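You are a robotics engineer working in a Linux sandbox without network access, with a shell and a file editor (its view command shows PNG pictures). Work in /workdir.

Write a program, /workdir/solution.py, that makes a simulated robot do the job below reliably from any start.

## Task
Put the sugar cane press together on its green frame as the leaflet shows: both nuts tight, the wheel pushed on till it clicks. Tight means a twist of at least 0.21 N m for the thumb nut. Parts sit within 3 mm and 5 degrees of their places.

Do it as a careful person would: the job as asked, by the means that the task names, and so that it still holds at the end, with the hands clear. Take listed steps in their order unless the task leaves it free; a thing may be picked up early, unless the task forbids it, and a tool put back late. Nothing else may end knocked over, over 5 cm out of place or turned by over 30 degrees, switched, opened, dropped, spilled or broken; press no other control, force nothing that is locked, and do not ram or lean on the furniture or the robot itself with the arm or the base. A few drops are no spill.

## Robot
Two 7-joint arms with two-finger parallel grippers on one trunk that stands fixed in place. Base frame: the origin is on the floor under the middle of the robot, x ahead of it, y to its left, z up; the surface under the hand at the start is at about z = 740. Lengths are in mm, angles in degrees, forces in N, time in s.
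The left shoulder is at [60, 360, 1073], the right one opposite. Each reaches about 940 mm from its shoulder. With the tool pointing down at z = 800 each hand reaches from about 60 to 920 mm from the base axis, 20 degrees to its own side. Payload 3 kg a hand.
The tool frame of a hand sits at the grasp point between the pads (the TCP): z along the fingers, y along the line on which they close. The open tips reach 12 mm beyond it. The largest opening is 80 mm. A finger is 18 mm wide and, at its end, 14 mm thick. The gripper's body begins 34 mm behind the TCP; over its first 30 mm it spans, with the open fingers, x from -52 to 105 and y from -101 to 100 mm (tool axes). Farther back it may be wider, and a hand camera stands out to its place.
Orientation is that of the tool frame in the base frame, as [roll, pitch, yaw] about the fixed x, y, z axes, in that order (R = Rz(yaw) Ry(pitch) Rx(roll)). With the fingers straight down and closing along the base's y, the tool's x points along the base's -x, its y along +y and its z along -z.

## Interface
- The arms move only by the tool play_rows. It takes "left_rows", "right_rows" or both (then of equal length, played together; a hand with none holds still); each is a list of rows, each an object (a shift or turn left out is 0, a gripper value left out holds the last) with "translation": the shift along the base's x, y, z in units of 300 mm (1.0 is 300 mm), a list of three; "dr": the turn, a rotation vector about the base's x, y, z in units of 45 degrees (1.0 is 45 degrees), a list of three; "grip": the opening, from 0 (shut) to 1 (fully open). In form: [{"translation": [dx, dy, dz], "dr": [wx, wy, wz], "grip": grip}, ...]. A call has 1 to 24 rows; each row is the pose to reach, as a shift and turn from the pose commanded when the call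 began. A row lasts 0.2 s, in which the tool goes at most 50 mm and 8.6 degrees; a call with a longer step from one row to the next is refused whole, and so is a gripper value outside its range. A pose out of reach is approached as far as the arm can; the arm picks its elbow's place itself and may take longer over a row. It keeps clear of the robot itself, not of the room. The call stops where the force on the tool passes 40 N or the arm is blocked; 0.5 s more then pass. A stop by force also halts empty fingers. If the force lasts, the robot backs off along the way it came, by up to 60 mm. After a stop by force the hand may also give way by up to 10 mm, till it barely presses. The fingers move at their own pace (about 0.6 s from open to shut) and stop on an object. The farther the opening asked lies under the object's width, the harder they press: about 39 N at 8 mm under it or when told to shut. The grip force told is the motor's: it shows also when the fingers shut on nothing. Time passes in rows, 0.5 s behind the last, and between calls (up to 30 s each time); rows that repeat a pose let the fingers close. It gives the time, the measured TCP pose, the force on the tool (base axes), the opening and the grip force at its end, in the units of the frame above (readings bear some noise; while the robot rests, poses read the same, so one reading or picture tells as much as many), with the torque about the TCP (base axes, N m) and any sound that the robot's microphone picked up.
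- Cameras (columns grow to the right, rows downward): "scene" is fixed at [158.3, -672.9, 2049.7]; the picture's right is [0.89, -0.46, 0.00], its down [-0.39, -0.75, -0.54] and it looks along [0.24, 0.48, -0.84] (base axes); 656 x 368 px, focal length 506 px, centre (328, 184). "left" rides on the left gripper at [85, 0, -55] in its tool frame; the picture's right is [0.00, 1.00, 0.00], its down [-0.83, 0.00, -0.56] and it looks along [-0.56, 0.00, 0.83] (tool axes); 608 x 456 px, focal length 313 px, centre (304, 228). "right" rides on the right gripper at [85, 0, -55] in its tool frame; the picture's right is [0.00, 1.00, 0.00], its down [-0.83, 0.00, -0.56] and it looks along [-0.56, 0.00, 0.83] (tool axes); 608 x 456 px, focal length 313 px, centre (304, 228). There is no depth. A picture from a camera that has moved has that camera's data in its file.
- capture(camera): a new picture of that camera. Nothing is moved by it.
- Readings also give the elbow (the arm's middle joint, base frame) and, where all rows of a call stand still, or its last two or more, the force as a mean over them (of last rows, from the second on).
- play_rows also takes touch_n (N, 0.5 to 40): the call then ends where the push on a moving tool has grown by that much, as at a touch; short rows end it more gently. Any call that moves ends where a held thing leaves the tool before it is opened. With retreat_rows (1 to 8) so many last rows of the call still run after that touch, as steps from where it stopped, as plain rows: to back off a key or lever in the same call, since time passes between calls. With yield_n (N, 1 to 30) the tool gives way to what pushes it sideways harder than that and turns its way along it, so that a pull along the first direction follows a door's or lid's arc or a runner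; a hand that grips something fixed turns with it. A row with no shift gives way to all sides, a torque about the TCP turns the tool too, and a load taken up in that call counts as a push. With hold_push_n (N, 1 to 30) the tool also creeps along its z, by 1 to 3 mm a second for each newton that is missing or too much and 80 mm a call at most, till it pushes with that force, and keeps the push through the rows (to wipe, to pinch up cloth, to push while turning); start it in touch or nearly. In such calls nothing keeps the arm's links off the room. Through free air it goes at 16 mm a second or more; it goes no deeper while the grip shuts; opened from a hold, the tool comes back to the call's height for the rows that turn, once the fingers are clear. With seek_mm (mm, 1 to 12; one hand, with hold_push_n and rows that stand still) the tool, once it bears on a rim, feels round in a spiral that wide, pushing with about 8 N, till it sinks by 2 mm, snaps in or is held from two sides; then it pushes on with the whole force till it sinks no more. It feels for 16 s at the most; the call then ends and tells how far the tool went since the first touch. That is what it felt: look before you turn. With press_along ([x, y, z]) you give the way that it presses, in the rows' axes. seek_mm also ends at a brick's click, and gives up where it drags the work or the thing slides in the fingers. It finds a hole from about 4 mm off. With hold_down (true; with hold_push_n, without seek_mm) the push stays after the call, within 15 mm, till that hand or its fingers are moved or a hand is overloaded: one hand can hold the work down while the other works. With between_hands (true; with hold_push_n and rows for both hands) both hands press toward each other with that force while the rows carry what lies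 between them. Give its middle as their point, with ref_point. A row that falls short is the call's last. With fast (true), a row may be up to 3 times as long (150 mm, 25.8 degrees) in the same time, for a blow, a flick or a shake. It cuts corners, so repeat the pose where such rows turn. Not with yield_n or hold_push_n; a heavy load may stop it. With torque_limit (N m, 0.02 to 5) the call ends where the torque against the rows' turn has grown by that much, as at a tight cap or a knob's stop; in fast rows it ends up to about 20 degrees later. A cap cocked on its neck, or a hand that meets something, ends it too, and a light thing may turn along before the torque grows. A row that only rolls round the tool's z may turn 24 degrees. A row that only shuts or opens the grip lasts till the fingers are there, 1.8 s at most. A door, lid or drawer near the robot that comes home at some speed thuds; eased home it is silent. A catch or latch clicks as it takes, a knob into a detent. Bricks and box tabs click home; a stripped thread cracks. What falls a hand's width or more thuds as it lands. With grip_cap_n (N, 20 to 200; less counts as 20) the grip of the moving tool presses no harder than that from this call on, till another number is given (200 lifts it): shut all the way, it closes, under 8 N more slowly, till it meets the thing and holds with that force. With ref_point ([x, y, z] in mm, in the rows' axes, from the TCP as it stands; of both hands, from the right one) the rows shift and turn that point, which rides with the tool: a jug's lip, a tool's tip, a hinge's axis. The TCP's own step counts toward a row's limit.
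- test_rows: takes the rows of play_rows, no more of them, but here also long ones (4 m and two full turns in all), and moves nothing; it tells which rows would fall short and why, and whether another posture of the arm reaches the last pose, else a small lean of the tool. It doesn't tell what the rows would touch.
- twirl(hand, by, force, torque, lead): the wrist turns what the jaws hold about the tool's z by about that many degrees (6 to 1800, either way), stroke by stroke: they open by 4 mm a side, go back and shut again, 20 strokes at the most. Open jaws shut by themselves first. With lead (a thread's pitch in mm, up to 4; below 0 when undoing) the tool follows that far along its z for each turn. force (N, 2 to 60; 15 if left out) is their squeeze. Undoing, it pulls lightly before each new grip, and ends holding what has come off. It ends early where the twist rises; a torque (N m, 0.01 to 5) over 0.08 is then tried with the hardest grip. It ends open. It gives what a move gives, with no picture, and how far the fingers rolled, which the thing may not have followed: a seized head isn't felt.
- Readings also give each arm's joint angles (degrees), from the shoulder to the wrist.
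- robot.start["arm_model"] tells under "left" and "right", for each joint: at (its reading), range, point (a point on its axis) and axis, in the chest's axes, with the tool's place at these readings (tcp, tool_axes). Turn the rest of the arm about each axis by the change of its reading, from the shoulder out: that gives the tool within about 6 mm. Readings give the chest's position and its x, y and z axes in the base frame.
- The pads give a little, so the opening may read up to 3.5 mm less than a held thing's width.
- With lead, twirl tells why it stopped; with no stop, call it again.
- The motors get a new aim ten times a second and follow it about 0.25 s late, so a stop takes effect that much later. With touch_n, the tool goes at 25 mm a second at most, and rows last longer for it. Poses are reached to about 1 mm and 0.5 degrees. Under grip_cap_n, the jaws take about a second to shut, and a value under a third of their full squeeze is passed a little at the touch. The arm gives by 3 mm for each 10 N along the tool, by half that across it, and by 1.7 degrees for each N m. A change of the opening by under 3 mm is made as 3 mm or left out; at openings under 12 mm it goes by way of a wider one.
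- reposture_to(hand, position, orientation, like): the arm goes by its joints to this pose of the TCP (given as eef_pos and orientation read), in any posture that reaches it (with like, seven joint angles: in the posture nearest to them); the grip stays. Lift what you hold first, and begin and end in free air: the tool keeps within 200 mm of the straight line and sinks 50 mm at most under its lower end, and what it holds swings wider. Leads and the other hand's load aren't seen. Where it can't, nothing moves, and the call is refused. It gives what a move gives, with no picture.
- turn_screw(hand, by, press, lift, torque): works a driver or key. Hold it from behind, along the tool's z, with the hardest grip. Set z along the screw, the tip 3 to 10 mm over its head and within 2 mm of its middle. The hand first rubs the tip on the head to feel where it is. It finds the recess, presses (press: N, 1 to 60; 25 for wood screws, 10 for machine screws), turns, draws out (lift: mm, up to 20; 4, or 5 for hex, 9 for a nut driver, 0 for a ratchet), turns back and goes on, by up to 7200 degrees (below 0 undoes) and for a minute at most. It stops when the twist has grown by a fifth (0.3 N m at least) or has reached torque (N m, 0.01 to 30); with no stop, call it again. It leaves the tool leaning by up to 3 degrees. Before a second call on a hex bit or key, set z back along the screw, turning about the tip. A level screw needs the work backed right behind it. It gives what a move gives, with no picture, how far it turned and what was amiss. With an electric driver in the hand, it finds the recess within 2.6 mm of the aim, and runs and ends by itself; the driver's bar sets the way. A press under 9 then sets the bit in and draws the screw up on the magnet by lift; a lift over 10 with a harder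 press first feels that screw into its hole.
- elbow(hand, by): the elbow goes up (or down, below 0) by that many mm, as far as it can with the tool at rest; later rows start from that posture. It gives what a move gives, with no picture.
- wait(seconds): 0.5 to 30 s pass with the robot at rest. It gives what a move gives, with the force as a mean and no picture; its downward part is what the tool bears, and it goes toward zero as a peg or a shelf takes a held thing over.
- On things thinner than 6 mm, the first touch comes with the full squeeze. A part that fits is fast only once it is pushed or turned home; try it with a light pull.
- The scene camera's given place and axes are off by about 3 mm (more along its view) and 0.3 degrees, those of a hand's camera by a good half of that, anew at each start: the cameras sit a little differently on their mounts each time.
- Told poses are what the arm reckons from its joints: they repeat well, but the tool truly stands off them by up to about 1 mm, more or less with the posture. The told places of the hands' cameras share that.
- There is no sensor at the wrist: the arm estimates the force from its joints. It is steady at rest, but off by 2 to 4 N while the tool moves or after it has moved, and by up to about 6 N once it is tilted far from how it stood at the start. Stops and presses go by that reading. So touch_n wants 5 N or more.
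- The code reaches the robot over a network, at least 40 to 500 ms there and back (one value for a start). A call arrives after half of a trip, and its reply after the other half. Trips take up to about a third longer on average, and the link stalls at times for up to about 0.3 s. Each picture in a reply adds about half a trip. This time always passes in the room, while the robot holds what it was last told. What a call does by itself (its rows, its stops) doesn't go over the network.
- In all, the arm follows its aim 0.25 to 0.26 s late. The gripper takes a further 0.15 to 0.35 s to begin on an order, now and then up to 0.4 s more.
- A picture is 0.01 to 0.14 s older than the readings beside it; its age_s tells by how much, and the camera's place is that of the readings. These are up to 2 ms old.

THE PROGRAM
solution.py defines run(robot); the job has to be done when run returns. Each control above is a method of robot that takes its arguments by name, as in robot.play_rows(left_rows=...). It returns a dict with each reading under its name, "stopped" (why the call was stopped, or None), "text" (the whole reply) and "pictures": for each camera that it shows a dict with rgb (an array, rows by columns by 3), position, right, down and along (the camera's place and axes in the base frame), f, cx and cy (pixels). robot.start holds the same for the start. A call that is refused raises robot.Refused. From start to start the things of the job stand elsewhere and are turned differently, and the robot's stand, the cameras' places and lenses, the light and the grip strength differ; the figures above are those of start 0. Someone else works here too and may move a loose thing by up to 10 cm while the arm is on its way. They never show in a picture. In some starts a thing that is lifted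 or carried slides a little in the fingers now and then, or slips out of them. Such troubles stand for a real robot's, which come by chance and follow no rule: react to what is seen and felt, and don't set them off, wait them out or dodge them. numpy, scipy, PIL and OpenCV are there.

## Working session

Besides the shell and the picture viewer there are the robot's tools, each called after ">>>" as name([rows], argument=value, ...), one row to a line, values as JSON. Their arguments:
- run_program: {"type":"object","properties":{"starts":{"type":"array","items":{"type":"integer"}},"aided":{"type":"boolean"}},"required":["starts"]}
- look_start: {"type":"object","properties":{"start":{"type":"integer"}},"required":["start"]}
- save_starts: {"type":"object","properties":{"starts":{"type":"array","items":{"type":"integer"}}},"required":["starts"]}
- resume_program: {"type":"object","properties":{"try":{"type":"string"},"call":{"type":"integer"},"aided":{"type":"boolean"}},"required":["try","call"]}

Start 0 reads:
time_s: 0.0
left_eef_pos: [599.4, 224.6, 1103.1]
left_orientation: [180.0, 0.0, 180.0]
left_force: [0.0, 0.0, 0.0]
left_wrist_torque: [0.0, 0.0, 0.0]
left_gripper_width: 79.9
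left_grasp_force: 0.1
left_joint angles: [9.1, 0.1, 5.0, 113.6, 0.0, 66.3, 14.1]
left_elbow: [141.1, 339.9, 1389.1]
right_eef_pos: [501.9, -247.7, 1078.1]
right_orientation: [179.9, 0.1, 179.9]
right_force: [0.0, 0.0, 0.0]
right_wrist_torque: [0.0, 0.0, 0.0]
right_gripper_width: 79.9
right_grasp_force: 0.1
right_joint angles: [6.5, -16.2, 7.3, 135.1, 2.4, 60.9, 12.4]
right_elbow: [49.1, -351.0, 1399.0]
chest position: [0.0, -0.0, 1073.0]
chest axes: [[1.0, 0.0, 0.0], [0.0, 1.0, 0.0], [0.0, 0.0, 1.0]]
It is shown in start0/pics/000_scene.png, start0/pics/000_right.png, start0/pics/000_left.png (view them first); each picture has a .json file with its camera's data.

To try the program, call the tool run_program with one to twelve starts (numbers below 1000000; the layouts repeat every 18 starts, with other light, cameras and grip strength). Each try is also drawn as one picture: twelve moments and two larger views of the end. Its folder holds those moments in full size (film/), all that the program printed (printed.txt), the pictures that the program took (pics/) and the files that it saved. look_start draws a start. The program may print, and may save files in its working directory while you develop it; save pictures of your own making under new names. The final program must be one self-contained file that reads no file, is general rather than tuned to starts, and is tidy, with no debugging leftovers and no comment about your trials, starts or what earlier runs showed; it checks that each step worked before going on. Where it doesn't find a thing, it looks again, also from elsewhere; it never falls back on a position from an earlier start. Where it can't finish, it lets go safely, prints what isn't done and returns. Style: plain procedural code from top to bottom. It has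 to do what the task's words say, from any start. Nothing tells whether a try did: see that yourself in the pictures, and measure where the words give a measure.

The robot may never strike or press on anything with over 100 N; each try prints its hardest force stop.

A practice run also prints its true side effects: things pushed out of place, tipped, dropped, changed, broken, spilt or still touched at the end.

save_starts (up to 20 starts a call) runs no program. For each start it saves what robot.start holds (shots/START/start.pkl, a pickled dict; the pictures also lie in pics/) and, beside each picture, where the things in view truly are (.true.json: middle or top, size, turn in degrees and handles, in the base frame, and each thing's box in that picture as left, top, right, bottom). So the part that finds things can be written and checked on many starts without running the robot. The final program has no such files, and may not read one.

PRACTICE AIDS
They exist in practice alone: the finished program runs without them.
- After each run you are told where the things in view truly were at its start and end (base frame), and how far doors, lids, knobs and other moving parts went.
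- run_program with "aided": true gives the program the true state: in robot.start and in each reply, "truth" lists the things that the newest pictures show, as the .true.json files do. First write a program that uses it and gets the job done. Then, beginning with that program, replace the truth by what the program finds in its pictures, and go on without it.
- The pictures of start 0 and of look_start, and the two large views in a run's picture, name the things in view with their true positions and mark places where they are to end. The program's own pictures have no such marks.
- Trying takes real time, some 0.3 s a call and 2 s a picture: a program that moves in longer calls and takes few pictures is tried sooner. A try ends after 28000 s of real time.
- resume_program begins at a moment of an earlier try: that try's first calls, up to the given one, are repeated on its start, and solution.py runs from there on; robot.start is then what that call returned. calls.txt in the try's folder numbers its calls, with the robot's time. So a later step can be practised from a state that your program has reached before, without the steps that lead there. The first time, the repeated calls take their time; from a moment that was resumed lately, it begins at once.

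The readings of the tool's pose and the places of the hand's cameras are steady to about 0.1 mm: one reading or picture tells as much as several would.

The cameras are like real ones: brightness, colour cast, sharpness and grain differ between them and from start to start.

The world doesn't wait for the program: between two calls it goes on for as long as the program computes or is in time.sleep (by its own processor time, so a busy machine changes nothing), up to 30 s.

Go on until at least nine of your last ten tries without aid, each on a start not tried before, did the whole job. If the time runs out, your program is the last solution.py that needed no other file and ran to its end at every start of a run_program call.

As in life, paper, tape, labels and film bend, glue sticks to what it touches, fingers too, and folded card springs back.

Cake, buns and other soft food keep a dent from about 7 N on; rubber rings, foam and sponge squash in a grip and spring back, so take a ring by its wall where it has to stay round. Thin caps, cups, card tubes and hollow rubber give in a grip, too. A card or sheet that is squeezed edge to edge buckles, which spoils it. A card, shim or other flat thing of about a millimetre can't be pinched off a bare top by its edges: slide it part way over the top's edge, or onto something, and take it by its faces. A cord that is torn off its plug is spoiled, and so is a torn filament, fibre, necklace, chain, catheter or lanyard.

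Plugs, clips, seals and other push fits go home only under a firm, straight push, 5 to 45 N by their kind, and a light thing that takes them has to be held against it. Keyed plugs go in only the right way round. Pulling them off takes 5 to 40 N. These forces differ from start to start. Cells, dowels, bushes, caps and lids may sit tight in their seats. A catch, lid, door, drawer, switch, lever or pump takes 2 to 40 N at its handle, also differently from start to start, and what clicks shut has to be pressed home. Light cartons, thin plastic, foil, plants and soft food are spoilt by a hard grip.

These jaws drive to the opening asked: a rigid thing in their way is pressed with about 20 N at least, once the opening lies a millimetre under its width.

```bash
cd /workdir && ls -laR . | head -50 && cat start0/pics/*.json && nproc && python3 -c "import cv2, numpy, scipy; print(cv2.__version__, numpy.__version__, scipy.__version__)"
```

```text
.:
total 16
drwxr-xr-x  4 agent agent 4096 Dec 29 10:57 .
drwxr-xr-x 22 root  root  4096 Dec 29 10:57 ..
drwxr-xr-x  2 agent agent 4096 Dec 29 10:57 pics
drwxr-xr-x  3 agent agent 4096 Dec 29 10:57 start0

./pics:
total 8
drwxr-xr-x 2 agent agent 4096 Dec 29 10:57 .
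drwxr-xr-x 4 agent agent 4096 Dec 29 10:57 ..

./start0:
total 12
drwxr-xr-x 3 agent agent 4096 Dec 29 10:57 .
drwxr-xr-x 4 agent agent 4096 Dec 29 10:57 ..
drwxr-xr-x 2 agent agent 4096 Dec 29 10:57 pics

./start0/pics:
total 1096
drwxr-xr-x 2 agent agent   4096 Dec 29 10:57 .
drwxr-xr-x 3 agent agent   4096 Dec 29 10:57 ..
-rw-r--r-- 1 agent agent    193 Jan  1  1970 000_left.json
-rw-r--r-- 1 agent agent 374708 Jan  1  1970 000_left.png
-rw-r--r-- 1 agent agent    194 Jan  1  1970 000_right.json
-rw-r--r-- 1 agent agent 338813 Jan  1  1970 000_right.png
-rw-r--r-- 1 agent agent    196 Jan  1  1970 000_scene.json
-rw-r--r-- 1 agent agent 383462 Jan  1  1970 000_scene.png
{"position": [513.3, 224.5, 1157.9], "right": [0.001, 1.0, 0.0002], "down": [0.8263, -0.0009, 0.5632], "along": [0.5632, -0.0003, -0.8263], "f": 313.2, "cx": 304.0, "cy": 228.0, "age_s": 0.035}{"position": [416.9, -246.7, 1132.1], "right": [0.0016, 1.0, 0.0014], "down": [0.8261, -0.0022, 0.5636], "along": [0.5636, 0.0002, -0.8261], "f": 313.2, "cx": 304.0, "cy": 228.0, "age_s": 0.018}{"position": [158.3, -672.9, 2049.7], "right": [0.8895, -0.457, 0.0], "down": [-0.3859, -0.7512, -0.5356], "along": [0.2447, 0.4764, -0.8445], "f": 505.5, "cx": 328.0, "cy": 184.0, "age_s": 0.106}2
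4.12.0 2.3.5 1.16.1
```

View /workdir/start0/pics/000_scene.png

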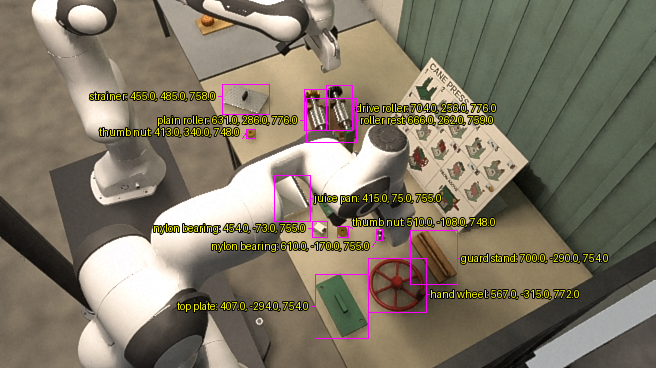

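View /workdir/start0/pics/000_right.png

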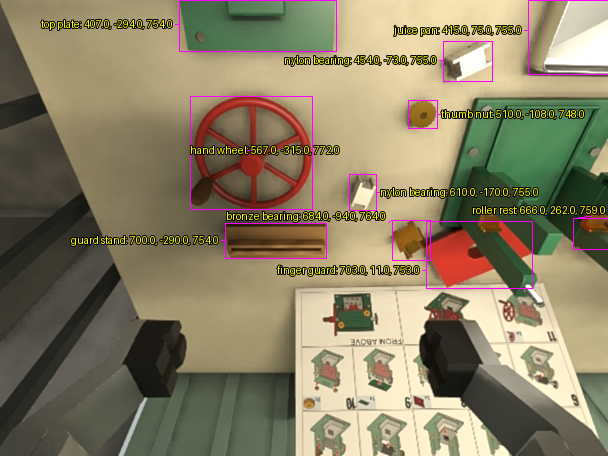

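View /workdir/start0/pics/000_left.png

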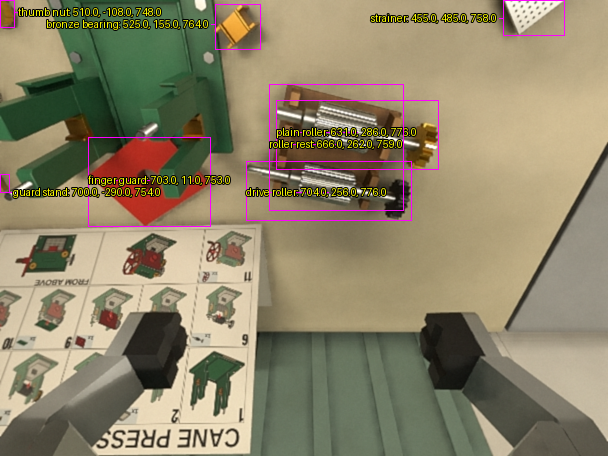

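>>> save_starts(starts=[0,1,2,3,4,5,6,7,8,9,10,11,12,13,14,15,16,17])

```text
shots/0: start.pkl, pics/000_scene.true.json, pics/000_right.true.json, pics/000_left.true.json
shots/1: start.pkl, pics/000_scene.true.json, pics/000_right.true.json, pics/000_left.true.json
shots/2: start.pkl, pics/000_scene.true.json, pics/000_right.true.json, pics/000_left.true.json
shots/3: start.pkl, pics/000_scene.true.json, pics/000_right.true.json, pics/000_left.true.json
shots/4: start.pkl, pics/000_scene.true.json, pics/000_right.true.json, pics/000_left.true.json
shots/5: start.pkl, pics/000_scene.true.json, pics/000_right.true.json, pics/000_left.true.json
shots/6: start.pkl, pics/000_scene.true.json, pics/000_right.true.json, pics/000_left.true.json
shots/7: start.pkl, pics/000_scene.true.json, pics/000_right.true.json, pics/000_left.true.json
shots/8: start.pkl, pics/000_scene.true.json, pics/000_right.true.json, pics/000_left.true.json
shots/9: start.pkl, pics/000_scene.true.json, pics/000_right.true.json, pics/000_left.true.json
shots/10: start.pkl, pics/000_scene.true.json, pics/000_right.true.json, pics/000_left.true.json
shots/11: start.pkl, pics/000_scene.true.json, pics/000_right.true.json, pics/000_left.true.json
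shots/12: start.pkl, pics/000_scene.true.json, pics/000_right.true.json, pics/000_left.true.json
shots/13: start.pkl, pics/000_scene.true.json, pics/000_right.true.json, pics/000_left.true.json
shots/14: start.pkl, pics/000_scene.true.json, pics/000_right.true.json, pics/000_left.true.json
shots/15: start.pkl, pics/000_scene.true.json, pics/000_right.true.json, pics/000_left.true.json
shots/16: start.pkl, pics/000_scene.true.json, pics/000_right.true.json, pics/000_left.true.json
shots/17: start.pkl, pics/000_scene.true.json, pics/000_right.true.json, pics/000_left.true.json
```

```bash
cd /workdir && ls -R shots/0 && cat shots/0/pics/000_scene.true.json && python3 -c "
import pickle
s=pickle.load(open('shots/0/start.pkl','rb'))
for k,v in s.items():
    if k=='pictures':
        for c,p in v.items(): print(c,{a:(b.shape if a=='rgb' else b) for a,b in p.items()})
    else: print(k,':',v)
"
```

```text
shots/0:
pics
start.pkl

shots/0/pics:
000_left.json
000_left.png
000_left.true.json
000_right.json
000_right.png
000_right.true.json
000_scene.json
000_scene.png
000_scene.true.json
{"time_s": 0.0, "things": [{"name": "juice pan", "centre": [415.0, 75.0, 755.0], "size": [98.0, 150.0, 30.0], "yaw": 179.0, "tilt": 0, "foot_top_z": [740.0, 770.0], "box": [274, 175, 310, 221]}, {"name": "strainer", "centre": [455.0, 485.0, 758.0], "size": [86.0, 138.0, 36.0], "yaw": -139.0, "tilt": 0, "foot_top_z": [740.0, 776.0], "box": [222, 84, 269, 114]}, {"name": "plain roller", "centre": [631.0, 286.0, 776.0], "size": [50.0, 51.0, 192.0], "yaw": -103.0, "tilt": 90, "foot_top_z": [751.0, 801.0], "box": [304, 89, 329, 130]}, {"name": "drive roller", "centre": [704.0, 256.0, 776.0], "size": [50.0, 51.0, 218.0], "yaw": -103.0, "tilt": 90, "foot_top_z": [751.0, 801.0], "box": [326, 85, 352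, 130]}, {"name": "bronze bearing", "centre": [684.0, -94.0, 764.0], "size": [21.0, 36.0, 48.0], "yaw": -138.0, "tilt": 0, "foot_top_z": [740.0, 788.0]}, {"name": "nylon bearing", "centre": [454.0, -73.0, 755.0], "size": [21.0, 36.0, 29.0], "yaw": -153.0, "tilt": 0, "foot_top_z": [740.0, 769.0], "box": [312, 221, 327, 237]}, {"name": "bronze bearing", "centre": [525.0, 155.0, 764.0], "size": [21.0, 36.0, 48.0], "yaw": 36.0, "tilt": 0, "foot_top_z": [740.0, 788.0]}, {"name": "nylon bearing", "centre": [610.0, -170.0, 755.0], "size": [21.0, 36.0, 29.0], "yaw": -105.0, "tilt": 0, "foot_top_z": [740.0, 769.0], "box": [376, 229, 382, 240]}, {"name": "finger guard", "centre": [703.0, 11.0, 753.0], "size": [130.0, 27.0, 100.0], "yaw": -57.0, "tilt": 90, "foot_top_z": [740.0, 767.0]}, {"name": "top plate", "centre": [407.0, -294.0, 754.0], "size": [156.0, 76.0, 28.0], "yaw": -90.0, "tilt": 0, "foot_top_z": [740.0, 768.0], "box": [315, 274, 368, 338]}, {"name": "thumb nut", "centre": [413.0, 340.0, 748.0], "size": [30.0, 29.0, 16.0], "yaw": 12.0, "tilt": 0, "foot_top_z": [740.0, 756.0], "box": [246, 129, 255, 138]}, {"name": "thumb nut", "centre": [510.0, -108.0, 748.0], "size": [30.0, 29.0, 16.0], "yaw": -114.0, "tilt": 0, "foot_top_z": [740.0, 756.0], "box": [337, 226, 348, 237]}, {"name": "hand wheel", "centre": [567.0, -315.0, 772.0], "size": [157.0, 152.0, 64.0], "yaw": -64.0, "tilt": 0, "foot_top_z": [740.0, 804.0], "box": [368, 258, 426, 312]}, {"name": "roller rest", "centre": [666.0, 262.0, 759.0], "size": [150.0, 132.0, 38.0], "yaw": -103.0, "tilt": 0, "foot_top_z": [740.0, 778.0], "box": [306, 98, 356, 142]}, {"name": "guard stand", "centre": [700.0, -290.0, 754.0], "size": [150.0, 60.0, 28.0], "yaw": -90.0, "tilt": 0, "foot_top_z": [740.0, 768.0], "box": [410, 230, 457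, 284]}]}stopped : None
text : time_s: 0.0
left_eef_pos: [599.4, 224.6, 1103.1]
left_orientation: [180.0, 0.0, 180.0]
left_force: [0.0, 0.0, 0.0]
left_wrist_torque: [0.0, 0.0, 0.0]
left_gripper_width: 79.9
left_grasp_force: 0.1
left_joint angles: [9.1, 0.1, 5.0, 113.6, 0.0, 66.3, 14.1]
left_elbow: [141.1, 339.9, 1389.1]
right_eef_pos: [501.9, -247.7, 1078.1]
right_orientation: [179.9, 0.1, 179.9]
right_force: [0.0, 0.0, 0.0]
right_wrist_torque: [0.0, 0.0, 0.0]
right_gripper_width: 79.9
right_grasp_force: 0.1
right_joint angles: [6.5, -16.2, 7.3, 135.1, 2.4, 60.9, 12.4]
right_elbow: [49.1, -351.0, 1399.0]
chest position: [0.0, -0.0, 1073.0]
chest axes: [[1.0, 0.0, 0.0], [0.0, 1.0, 0.0], [0.0, 0.0, 1.0]]
time_s : 0.0
left_eef_pos : [599.4, 224.6, 1103.1]
left_orientation : [180.0, 0.0, 180.0]
left_force : [0.0, 0.0, 0.0]
left_wrist_torque : [0.0, 0.0, 0.0]
left_gripper_width : 79.9
left_grasp_force : 0.1
left_joint angles : [9.1, 0.1, 5.0, 113.6, 0.0, 66.3, 14.1]
left_elbow : [141.1, 339.9, 1389.1]
right_eef_pos : [501.9, -247.7, 1078.1]
right_orientation : [179.9, 0.1, 179.9]
right_force : [0.0, 0.0, 0.0]
right_wrist_torque : [0.0, 0.0, 0.0]
right_gripper_width : 79.9
right_grasp_force : 0.1
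right_joint angles : [6.5, -16.2, 7.3, 135.1, 2.4, 60.9, 12.4]
right_elbow : [49.1, -351.0, 1399.0]
chest position : [0.0, -0.0, 1073.0]
chest axes : [[1.0, 0.0, 0.0], [0.0, 1.0, 0.0], [0.0, 0.0, 1.0]]
scene {'position': array([ 158.3, -672.9, 2049.7]), 'right': array([ 0.8895, -0.457 ,  0.    ]), 'down': array([-0.3859, -0.7512, -0.5356]), 'along': array([ 0.2447,  0.4764, -0.8445]), 'f': 505.5, 'cx': 328.0, 'cy': 184.0, 'age_s': 0.106, 'rgb': (368, 656, 3)}
right {'position': array([ 416.9, -246.7, 1132.1]), 'right': array([0.0016, 1.    , 0.0014]), 'down': array([ 0.8261, -0.0022,  0.5636]), 'along': array([ 5.636e-01,  2.000e-04, -8.261e-01]), 'f': 313.2, 'cx': 304.0, 'cy': 228.0, 'age_s': 0.018, 'rgb': (456, 608, 3)}
left {'position': array([ 513.3,  224.5, 1157.9]), 'right': array([1.e-03, 1.e+00, 2.e-04]), 'down': array([ 0.8263, -0.0009,  0.5632]), 'along': array([ 5.632e-01, -3.000e-04, -8.263e-01]), 'f': 313.2, 'cx': 304.0, 'cy': 228.0, 'age_s': 0.035, 'rgb': (456, 608, 3)}
arm_model : {'left': {'at': [9.14, 0.13, 4.96, 113.56, -0.02, 66.29, 14.09], 'range': [[-164.0, 164.0], [-99.0, 99.0], [-164.0, 164.0], [6.0, 174.0], [-164.0, 164.0], [-33.0, 179.0], [-209.0, 119.0]], 'point': [[60.0, 360.0, 0.0], [60.0, 360.0, 0.0], [60.7, 359.9, 316.0], [140.7, 339.8, 315.8], [513.9, 246.0, 237.1], [513.9, 246.0, 237.1], [599.3, 224.6, 130.1]], 'axis': [[0.0, 0.0, -1.0], [0.1588, 0.9873, 0.0], [-0.0023, 0.0004, -1.0], [0.2436, 0.9699, -0.0002], [-0.8881, 0.2231, 0.4018], [0.2437, 0.9698, 0.0001], [-0.0002, 0.0, 1.0]], 'slides': [False, False, False, False, False, False, False], 'tcp': [599.3, 224.6, 30.1], 'tool_axes': [[-1.0, 0.0003, -0.0002], [0.0003, 1.0, 0.0], [0.0002, 0.0, -1.0]]}, 'right': {'at': [6.54, -16.17, 7.27, 135.1, 2.37, 60.9, 12.44], 'range': [[-164.0, 164.0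], [-99.0, 99.0], [-164.0, 164.0], [6.0, 174.0], [-164.0, 164.0], [-33.0, 179.0], [-209.0, 119.0]], 'point': [[60.0, -360.0, 0.0], [60.0, -360.0, 0.0], [-27.4, -370.0, 303.5], [49.5, -350.7, 326.3], [415.7, -266.8, 212.0], [415.7, -266.8, 212.0], [501.8, -247.8, 105.1]], 'axis': [[0.0, 0.0, 1.0], [-0.1139, 0.9935, 0.0], [-0.2767, -0.0317, 0.9604], [-0.2336, 0.9717, -0.0352], [0.854, 0.1877, -0.4853], [-0.2142, 0.9768, 0.001], [0.0009, 0.0012, -1.0]], 'slides': [False, False, False, False, False, False, False], 'tcp': [501.9, -247.7, 5.1], 'tool_axes': [[-1.0, 0.0012, -0.0009], [0.0012, 1.0, 0.0012], [0.0009, 0.0012, -1.0]]}}
```

```bash
cd /workdir && python3 -c "
import pickle, numpy as np, cv2
ims=[]
for i in range(18):
    s=pickle.load(open(f'shots/{i}/start.pkl','rb'))
    im=s['scene']['rgb'].copy()
    cv2.putText(im,str(i),(10,30),0,1,(255,255,0),2)
    ims.append(im)
    print(i,s['left_eef_pos'],s['right_eef_pos'],s['chest position'],s['scene']['position'],s['scene']['f'],s['left']['f'],s['right']['f'], s['chest axes'])
for k in range(2):
    rows=[np.hstack(ims[k*9+r*3:k*9+r*3+3]) for r in range(3)]
    cv2.imwrite(f'pics/scenes{k}.png',np.vstack(rows)[:,:,::-1])
"
python3 - <<'E'
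import json
for i in range(18):
    d={}
    for c in ['scene','left','right']:
        for t in json.load(open(f'/workdir/shots/{i}/pics/000_{c}.true.json'))['things']:
            d[(t['name'],tuple(t['centre']))]=t
    print('---',i)
    for k,t in sorted(d.items()): print('  ',t['name'],t['centre'],t['size'],t['yaw'],t['tilt'],t['foot_top_z'],{a:b for a,b in t.items() if a not in('name','centre','size','yaw','tilt','foot_top_z','box')} or '')
E
```

```text
--- 0
   bronze bearing [525.0, 155.0, 764.0] [21.0, 36.0, 48.0] 36.0 0 [740.0, 788.0] 
   bronze bearing [684.0, -94.0, 764.0] [21.0, 36.0, 48.0] -138.0 0 [740.0, 788.0] 
   drive roller [704.0, 256.0, 776.0] [50.0, 51.0, 218.0] -103.0 90 [751.0, 801.0] 
   finger guard [703.0, 11.0, 753.0] [130.0, 27.0, 100.0] -57.0 90 [740.0, 767.0] 
   guard stand [700.0, -290.0, 754.0] [150.0, 60.0, 28.0] -90.0 0 [740.0, 768.0] 
   hand wheel [567.0, -315.0, 772.0] [157.0, 152.0, 64.0] -64.0 0 [740.0, 804.0] 
   juice pan [415.0, 75.0, 755.0] [98.0, 150.0, 30.0] 179.0 0 [740.0, 770.0] 
   nylon bearing [454.0, -73.0, 755.0] [21.0, 36.0, 29.0] -153.0 0 [740.0, 769.0] 
   nylon bearing [610.0, -170.0, 755.0] [21.0, 36.0, 29.0] -105.0 0 [740.0, 769.0] 
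   plain roller [631.0, 286.0, 776.0] [50.0, 51.0, 192.0] -103.0 90 [751.0, 801.0] 
   roller rest [666.0, 262.0, 759.0] [150.0, 132.0, 38.0] -103.0 0 [740.0, 778.0] 
   strainer [455.0, 485.0, 758.0] [86.0, 138.0, 36.0] -139.0 0 [740.0, 776.0] 
   thumb nut [413.0, 340.0, 748.0] [30.0, 29.0, 16.0] 12.0 0 [740.0, 756.0] 
   thumb nut [510.0, -108.0, 748.0] [30.0, 29.0, 16.0] -114.0 0 [740.0, 756.0] 
   top plate [407.0, -294.0, 754.0] [156.0, 76.0, 28.0] -90.0 0 [740.0, 768.0] 
--- 1
   bronze bearing [317.0, -72.0, 764.0] [21.0, 36.0, 48.0] -11.0 0 [740.0, 788.0] 
   bronze bearing [662.0, 45.0, 764.0] [21.0, 36.0, 48.0] 91.0 0 [740.0, 788.0] 
   drive roller [631.0, 260.0, 776.0] [50.0, 51.0, 218.0] -91.0 90 [751.0, 801.0] 
   finger guard [677.0, -186.0, 753.0] [130.0, 27.0, 100.0] 89.0 90 [740.0, 766.0] 
   guard stand [605.0, -287.0, 754.0] [150.0, 60.0, 28.0] -92.0 0 [740.0, 768.0] 
   hand wheel [468.0, -347.0, 772.0] [157.0, 152.0, 64.0] -60.0 0 [740.0, 804.0] 
   juice pan [392.0, 219.0, 755.0] [98.0, 150.0, 30.0] -15.0 0 [740.0, 770.0] 
   leaflet [817.0, -56.0, 873.0] [420.0, 193.0, 265.0] -90.0 0 [740.0, 1005.0] 
   nylon bearing [331.0, -146.0, 755.0] [21.0, 36.0, 29.0] 97.0 0 [740.0, 769.0] 
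   nylon bearing [571.0, -146.0, 755.0] [21.0, 36.0, 29.0] 155.0 0 [740.0, 769.0] 
   plain roller [553.0, 274.0, 776.0] [50.0, 51.0, 192.0] -91.0 90 [751.0, 801.0] 
   roller rest [592.0, 257.0, 759.0] [150.0, 132.0, 38.0] -91.0 0 [740.0, 778.0] 
   strainer [379.0, 431.0, 758.0] [86.0, 138.0, 36.0] 124.0 0 [740.0, 776.0] 
   thumb nut [313.0, -17.0, 748.0] [30.0, 29.0, 16.0] 77.0 0 [740.0, 756.0] 
   thumb nut [609.0, 96.0, 748.0] [30.0, 29.0, 16.0] 175.0 0 [740.0, 756.0] 
   top plate [311.0, -362.0, 754.0] [156.0, 76.0, 28.0] -97.0 0 [740.0, 768.0] 
--- 2
   bronze bearing [320.0, 5.0, 764.0] [21.0, 36.0, 48.0] 114.0 0 [740.0, 788.0] 
   bronze bearing [619.0, -266.0, 764.0] [21.0, 36.0, 48.0] -65.0 0 [740.0, 788.0] 
   drive roller [593.0, 279.0, 776.0] [50.0, 51.0, 218.0] -100.0 90 [751.0, 801.0] 
   finger guard [683.0, -321.0, 755.0] [130.0, 27.0, 100.0] 48.0 92 [735.0, 775.0] 
   guard stand [639.0, -385.0, 754.0] [150.0, 60.0, 28.0] -67.0 0 [740.0, 768.0] 
   hand wheel [468.0, -347.0, 772.0] [157.0, 152.0, 64.0] -60.0 0 [740.0, 804.0] 
   juice pan [364.0, 201.0, 755.0] [98.0, 150.0, 30.0] -91.0 0 [740.0, 770.0] 
   leaflet [789.0, 57.0, 873.0] [420.0, 193.0, 265.0] -93.0 0 [740.0, 1005.0] 
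   nylon bearing [317.0, -61.0, 755.0] [21.0, 36.0, 29.0] 147.0 0 [740.0, 769.0] 
   nylon bearing [634.0, -96.0, 755.0] [21.0, 36.0, 29.0] 58.0 0 [740.0, 769.0] 
   plain roller [518.0, 306.0, 776.0] [50.0, 51.0, 192.0] -100.0 90 [751.0, 801.0] 
   roller rest [554.0, 283.0, 759.0] [150.0, 132.0, 38.0] -100.0 0 [740.0, 778.0] 
   strainer [386.0, 395.0, 758.0] [86.0, 138.0, 36.0] 146.0 0 [740.0, 776.0] 
   thumb nut [320.0, 96.0, 748.0] [30.0, 29.0, 16.0] 77.0 0 [740.0, 756.0] 
   thumb nut [379.0, 104.0, 748.0] [30.0, 29.0, 16.0] -161.0 0 [740.0, 756.0] 
   top plate [308.0, -265.0, 754.0] [156.0, 76.0, 28.0] -84.0 0 [740.0, 768.0] 
--- 3
   bronze bearing [764.0, -174.0, 764.0] [21.0, 36.0, 48.0] 38.0 0 [740.0, 788.0] 
   bronze bearing [795.0, 50.0, 764.0] [21.0, 36.0, 48.0] -105.0 0 [740.0, 788.0] 
   drive roller [731.0, 345.0, 776.0] [50.0, 51.0, 218.0] -106.0 90 [751.0, 801.0] 
   finger guard [883.0, -387.0, 753.0] [130.0, 27.0, 100.0] 64.0 90 [740.0, 767.0] 
   guard stand [750.0, -290.0, 754.0] [150.0, 60.0, 28.0] -90.0 0 [740.0, 768.0] 
   hand wheel [630.0, -208.0, 772.0] [157.0, 152.0, 64.0] -77.0 0 [740.0, 804.0] 
   juice pan [506.0, 255.0, 755.0] [98.0, 150.0, 30.0] 91.0 0 [740.0, 770.0] 
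   nylon bearing [752.0, -79.0, 755.0] [21.0, 36.0, 29.0] 91.0 0 [740.0, 769.0] 
   nylon bearing [778.0, -21.0, 755.0] [21.0, 36.0, 29.0] -166.0 0 [740.0, 769.0] 
   plain roller [659.0, 378.0, 776.0] [50.0, 51.0, 192.0] -106.0 90 [751.0, 801.0] 
   roller rest [692.0, 352.0, 759.0] [150.0, 132.0, 38.0] -106.0 0 [740.0, 778.0] 
   strainer [499.0, 438.0, 758.0] [86.0, 138.0, 36.0] 153.0 0 [740.0, 776.0] 
   thumb nut [510.0, 126.0, 748.0] [30.0, 29.0, 16.0] -172.0 0 [740.0, 756.0] 
   thumb nut [713.0, 157.0, 748.0] [30.0, 29.0, 16.0] -7.0 0 [740.0, 756.0] 
   top plate [470.0, -305.0, 754.0] [156.0, 76.0, 28.0] -91.0 0 [740.0, 768.0] 
--- 4
   bronze bearing [429.0, -216.0, 764.0] [21.0, 36.0, 48.0] -4.0 0 [740.0, 788.0] 
   bronze bearing [585.0, -245.0, 764.0] [21.0, 36.0, 48.0] -86.0 0 [740.0, 788.0] 
   drive roller [659.0, 289.0, 776.0] [50.0, 51.0, 218.0] -84.0 90 [751.0, 801.0] 
   finger guard [660.0, -240.0, 753.0] [130.0, 27.0, 100.0] -88.0 90 [740.0, 766.0] 
   guard stand [680.0, -381.0, 754.0] [150.0, 60.0, 28.0] -80.0 0 [740.0, 768.0] 
   hand wheel [511.0, -385.0, 772.0] [157.0, 152.0, 64.0] -72.0 0 [740.0, 804.0] 
   juice pan [412.0, 177.0, 755.0] [98.0, 150.0, 30.0] -97.0 0 [740.0, 770.0] 
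   nylon bearing [367.0, -109.0, 755.0] [21.0, 36.0, 29.0] -82.0 0 [740.0, 769.0] 
   nylon bearing [381.0, 46.0, 755.0] [21.0, 36.0, 29.0] 9.0 0 [740.0, 769.0] 
   plain roller [581.0, 295.0, 776.0] [50.0, 51.0, 192.0] -84.0 90 [751.0, 801.0] 
   strainer [421.0, 394.0, 758.0] [86.0, 138.0, 36.0] 100.0 0 [740.0, 776.0] 
   thumb nut [363.0, -18.0, 748.0] [30.0, 29.0, 16.0] 168.0 0 [740.0, 756.0] 
   thumb nut [593.0, 141.0, 748.0] [30.0, 29.0, 16.0] -115.0 0 [740.0, 756.0] 
   top plate [363.0, -359.0, 754.0] [156.0, 76.0, 28.0] -87.0 0 [740.0, 768.0] 
--- 5
   bronze bearing [547.0, -282.0, 764.0] [21.0, 36.0, 48.0] 90.0 0 [740.0, 788.0] 
   bronze bearing [633.0, -302.0, 764.0] [21.0, 36.0, 48.0] -149.0 0 [740.0, 788.0] 
   drive roller [630.0, 164.0, 776.0] [50.0, 51.0, 218.0] -85.0 90 [751.0, 801.0] 
   finger guard [789.0, -504.0, 753.0] [130.0, 27.0, 100.0] 73.0 90 [740.0, 766.0] 
   hand wheel [473.0, -451.0, 772.0] [157.0, 152.0, 64.0] -48.0 0 [740.0, 804.0] 
   juice pan [420.0, 91.0, 755.0] [98.0, 150.0, 30.0] 80.0 0 [740.0, 770.0] 
   leaflet [813.0, -44.0, 873.0] [420.0, 193.0, 265.0] -96.0 0 [740.0, 1005.0] 
   nylon bearing [329.0, -67.0, 755.0] [21.0, 36.0, 29.0] -133.0 0 [740.0, 769.0] 
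   nylon bearing [349.0, -174.0, 755.0] [21.0, 36.0, 29.0] 92.0 0 [740.0, 769.0] 
   plain roller [551.0, 170.0, 776.0] [50.0, 51.0, 192.0] -85.0 90 [751.0, 801.0] 
   roller rest [591.0, 158.0, 759.0] [150.0, 132.0, 38.0] -85.0 0 [740.0, 778.0] 
   strainer [393.0, 272.0, 758.0] [86.0, 138.0, 36.0] -120.0 0 [740.0, 776.0] 
   thumb nut [312.0, -9.0, 748.0] [30.0, 29.0, 16.0] -50.0 0 [740.0, 756.0] 
   thumb nut [318.0, -293.0, 748.0] [30.0, 29.0, 16.0] 3.0 0 [740.0, 756.0] 
   top plate [315.0, -411.0, 754.0] [156.0, 76.0, 28.0] -96.0 0 [740.0, 768.0] 
--- 6
   bronze bearing [440.0, -225.0, 764.0] [21.0, 36.0, 48.0] -9.0 0 [740.0, 788.0] 
   bronze bearing [625.0, -68.0, 764.0] [21.0, 36.0, 48.0] -94.0 0 [740.0, 788.0] 
   drive roller [545.0, 248.0, 776.0] [50.0, 51.0, 218.0] -90.0 90 [751.0, 801.0] 
   finger guard [696.0, -501.0, 772.0] [130.0, 27.0, 100.0] 110.0 90 [740.0, 803.0] 
   guard stand [674.0, -397.0, 754.0] [150.0, 60.0, 28.0] -67.0 0 [740.0, 768.0] 
   hand wheel [452.0, -366.0, 772.0] [157.0, 152.0, 64.0] -81.0 0 [740.0, 804.0] 
   juice pan [338.0, 119.0, 755.0] [98.0, 150.0, 30.0] 42.0 0 [740.0, 770.0] 
   leaflet [795.0, -76.0, 873.0] [420.0, 193.0, 265.0] -82.0 0 [740.0, 1005.0] 
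   nylon bearing [294.0, -116.0, 755.0] [21.0, 36.0, 29.0] -122.0 0 [740.0, 769.0] 
   nylon bearing [630.0, -231.0, 755.0] [21.0, 36.0, 29.0] 121.0 0 [740.0, 769.0] 
   plain roller [467.0, 261.0, 776.0] [50.0, 51.0, 192.0] -90.0 90 [751.0, 801.0] 
   roller rest [506.0, 245.0, 759.0] [150.0, 132.0, 38.0] -90.0 0 [740.0, 778.0] 
   strainer [336.0, 380.0, 758.0] [86.0, 138.0, 36.0] -73.0 0 [740.0, 776.0] 
   thumb nut [375.0, -81.0, 748.0] [30.0, 29.0, 16.0] 94.0 0 [740.0, 756.0] 
   thumb nut [571.0, -204.0, 748.0] [30.0, 29.0, 16.0] 132.0 0 [740.0, 756.0] 
   top plate [322.0, -383.0, 754.0] [156.0, 76.0, 28.0] -92.0 0 [740.0, 768.0] 
--- 7
   bronze bearing [420.0, -80.0, 764.0] [21.0, 36.0, 48.0] -118.0 0 [740.0, 788.0] 
   bronze bearing [583.0, 146.0, 764.0] [21.0, 36.0, 48.0] -96.0 0 [740.0, 788.0] 
   drive roller [661.0, 273.0, 776.0] [50.0, 51.0, 218.0] -98.0 90 [751.0, 801.0] 
   finger guard [749.0, -152.0, 753.0] [130.0, 27.0, 100.0] 120.0 90 [740.0, 767.0] 
   guard stand [682.0, -216.0, 754.0] [150.0, 60.0, 28.0] -87.0 0 [740.0, 768.0] 
   hand wheel [540.0, -324.0, 772.0] [157.0, 152.0, 64.0] -80.0 0 [740.0, 804.0] 
   juice pan [419.0, 188.0, 755.0] [98.0, 150.0, 30.0] -118.0 0 [740.0, 770.0] 
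   leaflet [846.0, 124.0, 873.0] [420.0, 193.0, 265.0] -87.0 0 [740.0, 1005.0] 
   nylon bearing [353.0, 73.0, 755.0] [21.0, 36.0, 29.0] 134.0 0 [740.0, 769.0] 
   nylon bearing [602.0, -155.0, 755.0] [21.0, 36.0, 29.0] 93.0 0 [740.0, 769.0] 
   plain roller [586.0, 297.0, 776.0] [50.0, 51.0, 192.0] -98.0 90 [751.0, 801.0] 
   roller rest [622.0, 275.0, 759.0] [150.0, 132.0, 38.0] -98.0 0 [740.0, 778.0] 
   strainer [439.0, 430.0, 758.0] [86.0, 138.0, 36.0] -2.0 0 [740.0, 776.0] 
   thumb nut [339.0, -54.0, 748.0] [30.0, 29.0, 16.0] 68.0 0 [740.0, 756.0] 
   thumb nut [475.0, -178.0, 748.0] [30.0, 29.0, 16.0] 94.0 0 [740.0, 756.0] 
   top plate [359.0, -369.0, 754.0] [156.0, 76.0, 28.0] -88.0 0 [740.0, 768.0] 
--- 8
   bronze bearing [441.0, -54.0, 764.0] [21.0, 36.0, 48.0] -86.0 0 [740.0, 788.0] 
   bronze bearing [667.0, -151.0, 764.0] [21.0, 36.0, 48.0] -160.0 0 [740.0, 788.0] 
   drive roller [714.0, 283.0, 776.0] [50.0, 51.0, 218.0] -87.0 90 [751.0, 801.0] 
   finger guard [792.0, -261.0, 796.0] [130.0, 27.0, 100.0] -173.0 6 [740.0, 853.0] 
   guard stand [713.0, -316.0, 754.0] [150.0, 60.0, 28.0] -84.0 0 [740.0, 768.0] 
   hand wheel [581.0, -384.0, 772.0] [157.0, 152.0, 64.0] 89.0 0 [740.0, 804.0] 
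   juice pan [498.0, 270.0, 755.0] [98.0, 150.0, 30.0] 1.0 0 [740.0, 770.0] 
   leaflet [927.0, 35.0, 873.0] [420.0, 193.0, 265.0] -91.0 0 [740.0, 1005.0] 
   nylon bearing [438.0, -132.0, 755.0] [21.0, 36.0, 29.0] -25.0 0 [740.0, 769.0] 
   nylon bearing [517.0, -186.0, 755.0] [21.0, 36.0, 29.0] 111.0 0 [740.0, 769.0] 
   plain roller [635.0, 292.0, 776.0] [50.0, 51.0, 192.0] -87.0 90 [751.0, 801.0] 
   roller rest [675.0, 278.0, 759.0] [150.0, 132.0, 38.0] -87.0 0 [740.0, 778.0] 
   strainer [562.0, 455.0, 758.0] [86.0, 138.0, 36.0] -96.0 0 [740.0, 776.0] 
   thumb nut [433.0, -194.0, 748.0] [30.0, 29.0, 16.0] -18.0 0 [740.0, 756.0] 
   thumb nut [435.0, 72.0, 748.0] [30.0, 29.0, 16.0] -60.0 0 [740.0, 756.0] 
   top plate [432.0, -378.0, 754.0] [156.0, 76.0, 28.0] -81.0 0 [740.0, 768.0] 
--- 9
   bronze bearing [357.0, -278.0, 764.0] [21.0, 36.0, 48.0] -74.0 0 [740.0, 788.0] 
   bronze bearing [530.0, -93.0, 764.0] [21.0, 36.0, 48.0] 6.0 0 [740.0, 788.0] 
   drive roller [646.0, 350.0, 776.0] [50.0, 51.0, 218.0] -83.0 90 [751.0, 801.0] 
   finger guard [759.0, -192.0, 760.0] [130.0, 27.0, 100.0] 94.0 66 [727.0, 792.0] 
   guard stand [650.0, -240.0, 754.0] [150.0, 60.0, 28.0] -90.0 0 [740.0, 768.0] 
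   hand wheel [495.0, -335.0, 772.0] [157.0, 152.0, 64.0] -5.0 0 [740.0, 804.0] 
   juice pan [419.0, 323.0, 755.0] [98.0, 150.0, 30.0] 101.0 0 [740.0, 770.0] 
   nylon bearing [349.0, 176.0, 755.0] [21.0, 36.0, 29.0] -163.0 0 [740.0, 769.0] 
   nylon bearing [619.0, -93.0, 755.0] [21.0, 36.0, 29.0] -150.0 0 [740.0, 769.0] 
   plain roller [567.0, 353.0, 776.0] [50.0, 51.0, 192.0] -83.0 90 [751.0, 801.0] 
   roller rest [608.0, 342.0, 759.0] [150.0, 132.0, 38.0] -83.0 0 [740.0, 778.0] 
   strainer [465.0, 551.0, 758.0] [86.0, 138.0, 36.0] -9.0 0 [740.0, 776.0] 
   thumb nut [394.0, 60.0, 748.0] [30.0, 29.0, 16.0] -91.0 0 [740.0, 756.0] 
   thumb nut [718.0, 14.0, 748.0] [30.0, 29.0, 16.0] -4.0 0 [740.0, 756.0] 
   top plate [401.0, -138.0, 754.0] [156.0, 76.0, 28.0] -111.0 0 [740.0, 768.0] 
--- 10
   bronze bearing [347.0, 70.0, 764.0] [21.0, 36.0, 48.0] -23.0 0 [740.0, 788.0] 
   bronze bearing [351.0, -70.0, 764.0] [21.0, 36.0, 48.0] 157.0 0 [740.0, 788.0] 
   drive roller [661.0, 348.0, 776.0] [50.0, 51.0, 218.0] -89.0 90 [751.0, 801.0] 
   finger guard [626.0, -101.0, 753.0] [130.0, 27.0, 100.0] -72.0 90 [740.0, 766.0] 
   guard stand [650.0, -290.0, 754.0] [150.0, 60.0, 28.0] -90.0 0 [740.0, 768.0] 
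   hand wheel [507.0, -290.0, 772.0] [157.0, 152.0, 64.0] -90.0 0 [740.0, 804.0] 
   juice pan [422.0, 228.0, 755.0] [98.0, 150.0, 30.0] -170.0 0 [740.0, 770.0] 
   nylon bearing [393.0, -127.0, 755.0] [21.0, 36.0, 29.0] 15.0 0 [740.0, 769.0] 
   nylon bearing [548.0, -113.0, 755.0] [21.0, 36.0, 29.0] 0.0 0 [740.0, 769.0] 
   plain roller [582.0, 360.0, 776.0] [50.0, 51.0, 192.0] -89.0 90 [751.0, 801.0] 
   roller rest [622.0, 344.0, 759.0] [150.0, 132.0, 38.0] -89.0 0 [740.0, 778.0] 
   strainer [444.0, 444.0, 758.0] [86.0, 138.0, 36.0] 22.0 0 [740.0, 776.0] 
   thumb nut [373.0, -214.0, 748.0] [30.0, 29.0, 16.0] 55.0 0 [740.0, 756.0] 
   thumb nut [672.0, 118.0, 748.0] [30.0, 29.0, 16.0] -106.0 0 [740.0, 756.0] 
   top plate [356.0, -346.0, 754.0] [156.0, 76.0, 28.0] -86.0 0 [740.0, 768.0] 
--- 11
   bronze bearing [348.0, -321.0, 764.0] [21.0, 36.0, 48.0] -81.0 0 [740.0, 788.0] 
   bronze bearing [428.0, -220.0, 764.0] [21.0, 36.0, 48.0] 76.0 0 [740.0, 788.0] 
   drive roller [636.0, 272.0, 776.0] [50.0, 51.0, 218.0] -75.0 90 [751.0, 801.0] 
   finger guard [793.0, -475.0, 753.0] [130.0, 27.0, 100.0] 51.0 90 [740.0, 767.0] 
   guard stand [650.0, -390.0, 754.0] [150.0, 60.0, 28.0] -90.0 0 [740.0, 768.0] 
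   hand wheel [518.0, -397.0, 772.0] [157.0, 152.0, 64.0] -60.0 0 [740.0, 804.0] 
   juice pan [390.0, 97.0, 755.0] [98.0, 150.0, 30.0] 47.0 0 [740.0, 770.0] 
   leaflet [797.0, -137.0, 873.0] [420.0, 193.0, 265.0] -91.0 0 [740.0, 1005.0] 
   nylon bearing [347.0, -107.0, 755.0] [21.0, 36.0, 29.0] 105.0 0 [740.0, 769.0] 
   nylon bearing [515.0, -189.0, 755.0] [21.0, 36.0, 29.0] 160.0 0 [740.0, 769.0] 
   plain roller [557.0, 265.0, 776.0] [50.0, 51.0, 192.0] -75.0 90 [751.0, 801.0] 
   roller rest [599.0, 260.0, 759.0] [150.0, 132.0, 38.0] -75.0 0 [740.0, 778.0] 
   strainer [408.0, 293.0, 758.0] [86.0, 138.0, 36.0] -74.0 0 [740.0, 776.0] 
   thumb nut [560.0, 93.0, 748.0] [30.0, 29.0, 16.0] 131.0 0 [740.0, 756.0] 
   thumb nut [622.0, -256.0, 748.0] [30.0, 29.0, 16.0] -46.0 0 [740.0, 756.0] 
   top plate [363.0, -445.0, 754.0] [156.0, 76.0, 28.0] -98.0 0 [740.0, 768.0] 
--- 12
   bronze bearing [768.0, -59.0, 764.0] [21.0, 36.0, 48.0] 117.0 0 [740.0, 788.0] 
   bronze bearing [789.0, 40.0, 764.0] [21.0, 36.0, 48.0] -53.0 0 [740.0, 788.0] 
   drive roller [765.0, 313.0, 776.0] [50.0, 51.0, 218.0] -81.0 90 [751.0, 801.0] 
   finger guard [896.0, -347.0, 755.0] [130.0, 27.0, 100.0] -19.0 88 [735.0, 774.0] 
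   guard stand [824.0, -331.0, 754.0] [150.0, 60.0, 28.0] -87.0 0 [740.0, 768.0] 
   hand wheel [679.0, -334.0, 772.0] [157.0, 152.0, 64.0] -79.0 0 [740.0, 804.0] 
   juice pan [534.0, 251.0, 755.0] [98.0, 150.0, 30.0] 104.0 0 [740.0, 770.0] 
   nylon bearing [577.0, -155.0, 755.0] [21.0, 36.0, 29.0] -63.0 0 [740.0, 769.0] 
   nylon bearing [630.0, 107.0, 755.0] [21.0, 36.0, 29.0] 31.0 0 [740.0, 769.0] 
   plain roller [686.0, 314.0, 776.0] [50.0, 51.0, 192.0] -81.0 90 [751.0, 801.0] 
   roller rest [727.0, 304.0, 759.0] [150.0, 132.0, 38.0] -81.0 0 [740.0, 778.0] 
   strainer [502.0, 400.0, 758.0] [86.0, 138.0, 36.0] -109.0 0 [740.0, 776.0] 
   thumb nut [687.0, 156.0, 748.0] [30.0, 29.0, 16.0] 3.0 0 [740.0, 756.0] 
   thumb nut [768.0, -205.0, 748.0] [30.0, 29.0, 16.0] -124.0 0 [740.0, 756.0] 
   top plate [459.0, -369.0, 754.0] [156.0, 76.0, 28.0] -97.0 0 [740.0, 768.0] 
--- 13
   bronze bearing [340.0, 64.0, 764.0] [21.0, 36.0, 48.0] -158.0 0 [740.0, 788.0] 
   bronze bearing [595.0, -78.0, 764.0] [21.0, 36.0, 48.0] 43.0 0 [740.0, 788.0] 
   drive roller [643.0, 291.0, 776.0] [50.0, 51.0, 218.0] -88.0 90 [751.0, 801.0] 
   finger guard [759.0, -272.0, 755.0] [130.0, 27.0, 100.0] -13.0 86 [734.0, 775.0] 
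   guard stand [708.0, -305.0, 754.0] [150.0, 60.0, 28.0] -56.0 0 [740.0, 768.0] 
   hand wheel [501.0, -336.0, 772.0] [157.0, 152.0, 64.0] -41.0 0 [740.0, 804.0] 
   juice pan [438.0, 248.0, 755.0] [98.0, 150.0, 30.0] -92.0 0 [740.0, 770.0] 
   nylon bearing [427.0, 149.0, 755.0] [21.0, 36.0, 29.0] 128.0 0 [740.0, 769.0] 
   nylon bearing [506.0, -190.0, 755.0] [21.0, 36.0, 29.0] -47.0 0 [740.0, 769.0] 
   plain roller [565.0, 301.0, 776.0] [50.0, 51.0, 192.0] -88.0 90 [751.0, 801.0] 
   roller rest [604.0, 286.0, 759.0] [150.0, 132.0, 38.0] -88.0 0 [740.0, 778.0] 
   strainer [435.0, 450.0, 758.0] [86.0, 138.0, 36.0] -133.0 0 [740.0, 776.0] 
   thumb nut [552.0, 171.0, 748.0] [30.0, 29.0, 16.0] 100.0 0 [740.0, 756.0] 
   thumb nut [633.0, -17.0, 748.0] [30.0, 29.0, 16.0] 10.0 0 [740.0, 756.0] 
   top plate [309.0, -328.0, 754.0] [156.0, 76.0, 28.0] 90.0 0 [740.0, 768.0] 
--- 14
   bronze bearing [610.0, 90.0, 764.0] [21.0, 36.0, 48.0] 69.0 0 [740.0, 788.0] 
   bronze bearing [651.0, -220.0, 764.0] [21.0, 36.0, 48.0] -99.0 0 [740.0, 788.0] 
   drive roller [569.0, 396.0, 776.0] [50.0, 51.0, 218.0] -90.0 90 [751.0, 801.0] 
   finger guard [543.0, -231.0, 801.0] [130.0, 27.0, 100.0] -86.0 3 [751.0, 852.0] 
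   guard stand [557.0, -231.0, 754.0] [150.0, 60.0, 28.0] -86.0 0 [740.0, 768.0] 
   hand wheel [420.0, -209.0, 772.0] [157.0, 152.0, 64.0] -66.0 0 [740.0, 804.0] 
   juice pan [332.0, 286.0, 755.0] [98.0, 150.0, 30.0] 29.0 0 [740.0, 770.0] 
   leaflet [778.0, 146.0, 873.0] [420.0, 193.0, 265.0] -85.0 0 [740.0, 1005.0] 
   nylon bearing [261.0, 118.0, 755.0] [21.0, 36.0, 29.0] -100.0 0 [740.0, 769.0] 
   nylon bearing [373.0, -55.0, 755.0] [21.0, 36.0, 29.0] -95.0 0 [740.0, 769.0] 
   plain roller [491.0, 409.0, 776.0] [50.0, 51.0, 192.0] -90.0 90 [751.0, 801.0] 
   roller rest [530.0, 393.0, 759.0] [150.0, 132.0, 38.0] -90.0 0 [740.0, 778.0] 
   strainer [364.0, 468.0, 758.0] [86.0, 138.0, 36.0] 3.0 0 [740.0, 776.0] 
   thumb nut [241.0, 31.0, 748.0] [30.0, 29.0, 16.0] -66.0 0 [740.0, 756.0] 
   thumb nut [601.0, 159.0, 748.0] [30.0, 29.0, 16.0] -89.0 0 [740.0, 756.0] 
   top plate [255.0, -249.0, 754.0] [156.0, 76.0, 28.0] -93.0 0 [740.0, 768.0] 
--- 15
   bronze bearing [294.0, -83.0, 764.0] [21.0, 36.0, 48.0] -91.0 0 [740.0, 788.0] 
   bronze bearing [806.0, -297.0, 764.0] [21.0, 36.0, 48.0] 107.0 0 [740.0, 788.0] 
   drive roller [592.0, 295.0, 776.0] [50.0, 51.0, 218.0] -105.0 90 [751.0, 801.0] 
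   finger guard [521.0, -155.0, 753.0] [130.0, 27.0, 100.0] -95.0 90 [740.0, 767.0] 
   guard stand [600.0, -340.0, 754.0] [150.0, 60.0, 28.0] -90.0 0 [740.0, 768.0] 
   hand wheel [467.0, -345.0, 772.0] [157.0, 152.0, 64.0] -97.0 0 [740.0, 804.0] 
   juice pan [372.0, 213.0, 755.0] [98.0, 150.0, 30.0] -79.0 0 [740.0, 770.0] 
   leaflet [820.0, 78.0, 873.0] [420.0, 193.0, 265.0] -86.0 0 [740.0, 1005.0] 
   nylon bearing [388.0, -150.0, 755.0] [21.0, 36.0, 29.0] -135.0 0 [740.0, 769.0] 
   nylon bearing [652.0, -170.0, 755.0] [21.0, 36.0, 29.0] 170.0 0 [740.0, 769.0] 
   plain roller [521.0, 329.0, 776.0] [50.0, 51.0, 192.0] -105.0 90 [751.0, 801.0] 
   roller rest [554.0, 303.0, 759.0] [150.0, 132.0, 38.0] -105.0 0 [740.0, 778.0] 
   strainer [367.0, 472.0, 758.0] [86.0, 138.0, 36.0] -80.0 0 [740.0, 776.0] 
   thumb nut [300.0, 28.0, 748.0] [30.0, 29.0, 16.0] 118.0 0 [740.0, 756.0] 
   thumb nut [406.0, 108.0, 748.0] [30.0, 29.0, 16.0] -123.0 0 [740.0, 756.0] 
   top plate [311.0, -397.0, 754.0] [156.0, 76.0, 28.0] -86.0 0 [740.0, 768.0] 
--- 16
   bronze bearing [455.0, 75.0, 764.0] [21.0, 36.0, 48.0] 73.0 0 [740.0, 788.0] 
   bronze bearing [823.0, -254.0, 764.0] [21.0, 36.0, 48.0] 171.0 0 [740.0, 788.0] 
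   drive roller [772.0, 260.0, 776.0] [50.0, 51.0, 218.0] -82.0 90 [751.0, 801.0] 
   finger guard [646.0, -140.0, 797.0] [130.0, 27.0, 100.0] 111.0 6 [740.0, 854.0] 
   hand wheel [606.0, -324.0, 772.0] [157.0, 152.0, 64.0] -89.0 0 [740.0, 804.0] 
   juice pan [483.0, 193.0, 755.0] [98.0, 150.0, 30.0] -105.0 0 [740.0, 770.0] 
   nylon bearing [602.0, 162.0, 755.0] [21.0, 36.0, 29.0] -153.0 0 [740.0, 769.0] 
   nylon bearing [742.0, -228.0, 755.0] [21.0, 36.0, 29.0] 115.0 0 [740.0, 769.0] 
   plain roller [693.0, 262.0, 776.0] [50.0, 51.0, 192.0] -82.0 90 [751.0, 801.0] 
   strainer [514.0, 357.0, 758.0] [86.0, 138.0, 36.0] -84.0 0 [740.0, 776.0] 
   thumb nut [479.0, -79.0, 748.0] [30.0, 29.0, 16.0] -30.0 0 [740.0, 756.0] 
   thumb nut [675.0, 121.0, 748.0] [30.0, 29.0, 16.0] -132.0 0 [740.0, 756.0] 
   top plate [460.0, -368.0, 754.0] [156.0, 76.0, 28.0] -95.0 0 [740.0, 768.0] 
--- 17
   bronze bearing [540.0, 212.0, 764.0] [21.0, 36.0, 48.0] 37.0 0 [740.0, 788.0] 
   bronze bearing [594.0, 90.0, 764.0] [21.0, 36.0, 48.0] 38.0 0 [740.0, 788.0] 
   drive roller [571.0, 364.0, 776.0] [50.0, 51.0, 218.0] -92.0 90 [751.0, 801.0] 
   finger guard [543.0, -28.0, 753.0] [130.0, 27.0, 100.0] -177.0 90 [740.0, 767.0] 
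   guard stand [550.0, -240.0, 754.0] [150.0, 60.0, 28.0] -90.0 0 [740.0, 768.0] 
   hand wheel [418.0, -247.0, 772.0] [157.0, 152.0, 64.0] -60.0 0 [740.0, 804.0] 
   juice pan [303.0, 284.0, 755.0] [98.0, 150.0, 30.0] -54.0 0 [740.0, 770.0] 
   leaflet [761.0, 43.0, 873.0] [420.0, 193.0, 265.0] -89.0 0 [740.0, 1005.0] 
   nylon bearing [300.0, 35.0, 755.0] [21.0, 36.0, 29.0] -8.0 0 [740.0, 769.0] 
   nylon bearing [449.0, -78.0, 755.0] [21.0, 36.0, 29.0] -130.0 0 [740.0, 769.0] 
   plain roller [494.0, 380.0, 776.0] [50.0, 51.0, 192.0] -92.0 90 [751.0, 801.0] 
   roller rest [532.0, 362.0, 759.0] [150.0, 132.0, 38.0] -92.0 0 [740.0, 778.0] 
   strainer [340.0, 472.0, 758.0] [86.0, 138.0, 36.0] 138.0 0 [740.0, 776.0] 
   thumb nut [291.0, 88.0, 748.0] [30.0, 29.0, 16.0] 11.0 0 [740.0, 756.0] 
   thumb nut [347.0, -36.0, 748.0] [30.0, 29.0, 16.0] 140.0 0 [740.0, 756.0] 
   top plate [273.0, -300.0, 754.0] [156.0, 76.0, 28.0] -89.0 0 [740.0, 768.0] Traceback (most recent call last):
  File "<string>", line 6, in <module>
    im=s['scene']['rgb'].copy()
       ~^^^^^^^^^
KeyError: 'scene'
```

View /workdir/pics/scenes0.png

```text
The path /workdir/pics/scenes0.png does not exist. Please provide a valid path.
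```

View /workdir/pics/scenes1.png

```text
The path /workdir/pics/scenes1.png does not exist. Please provide a valid path.
```

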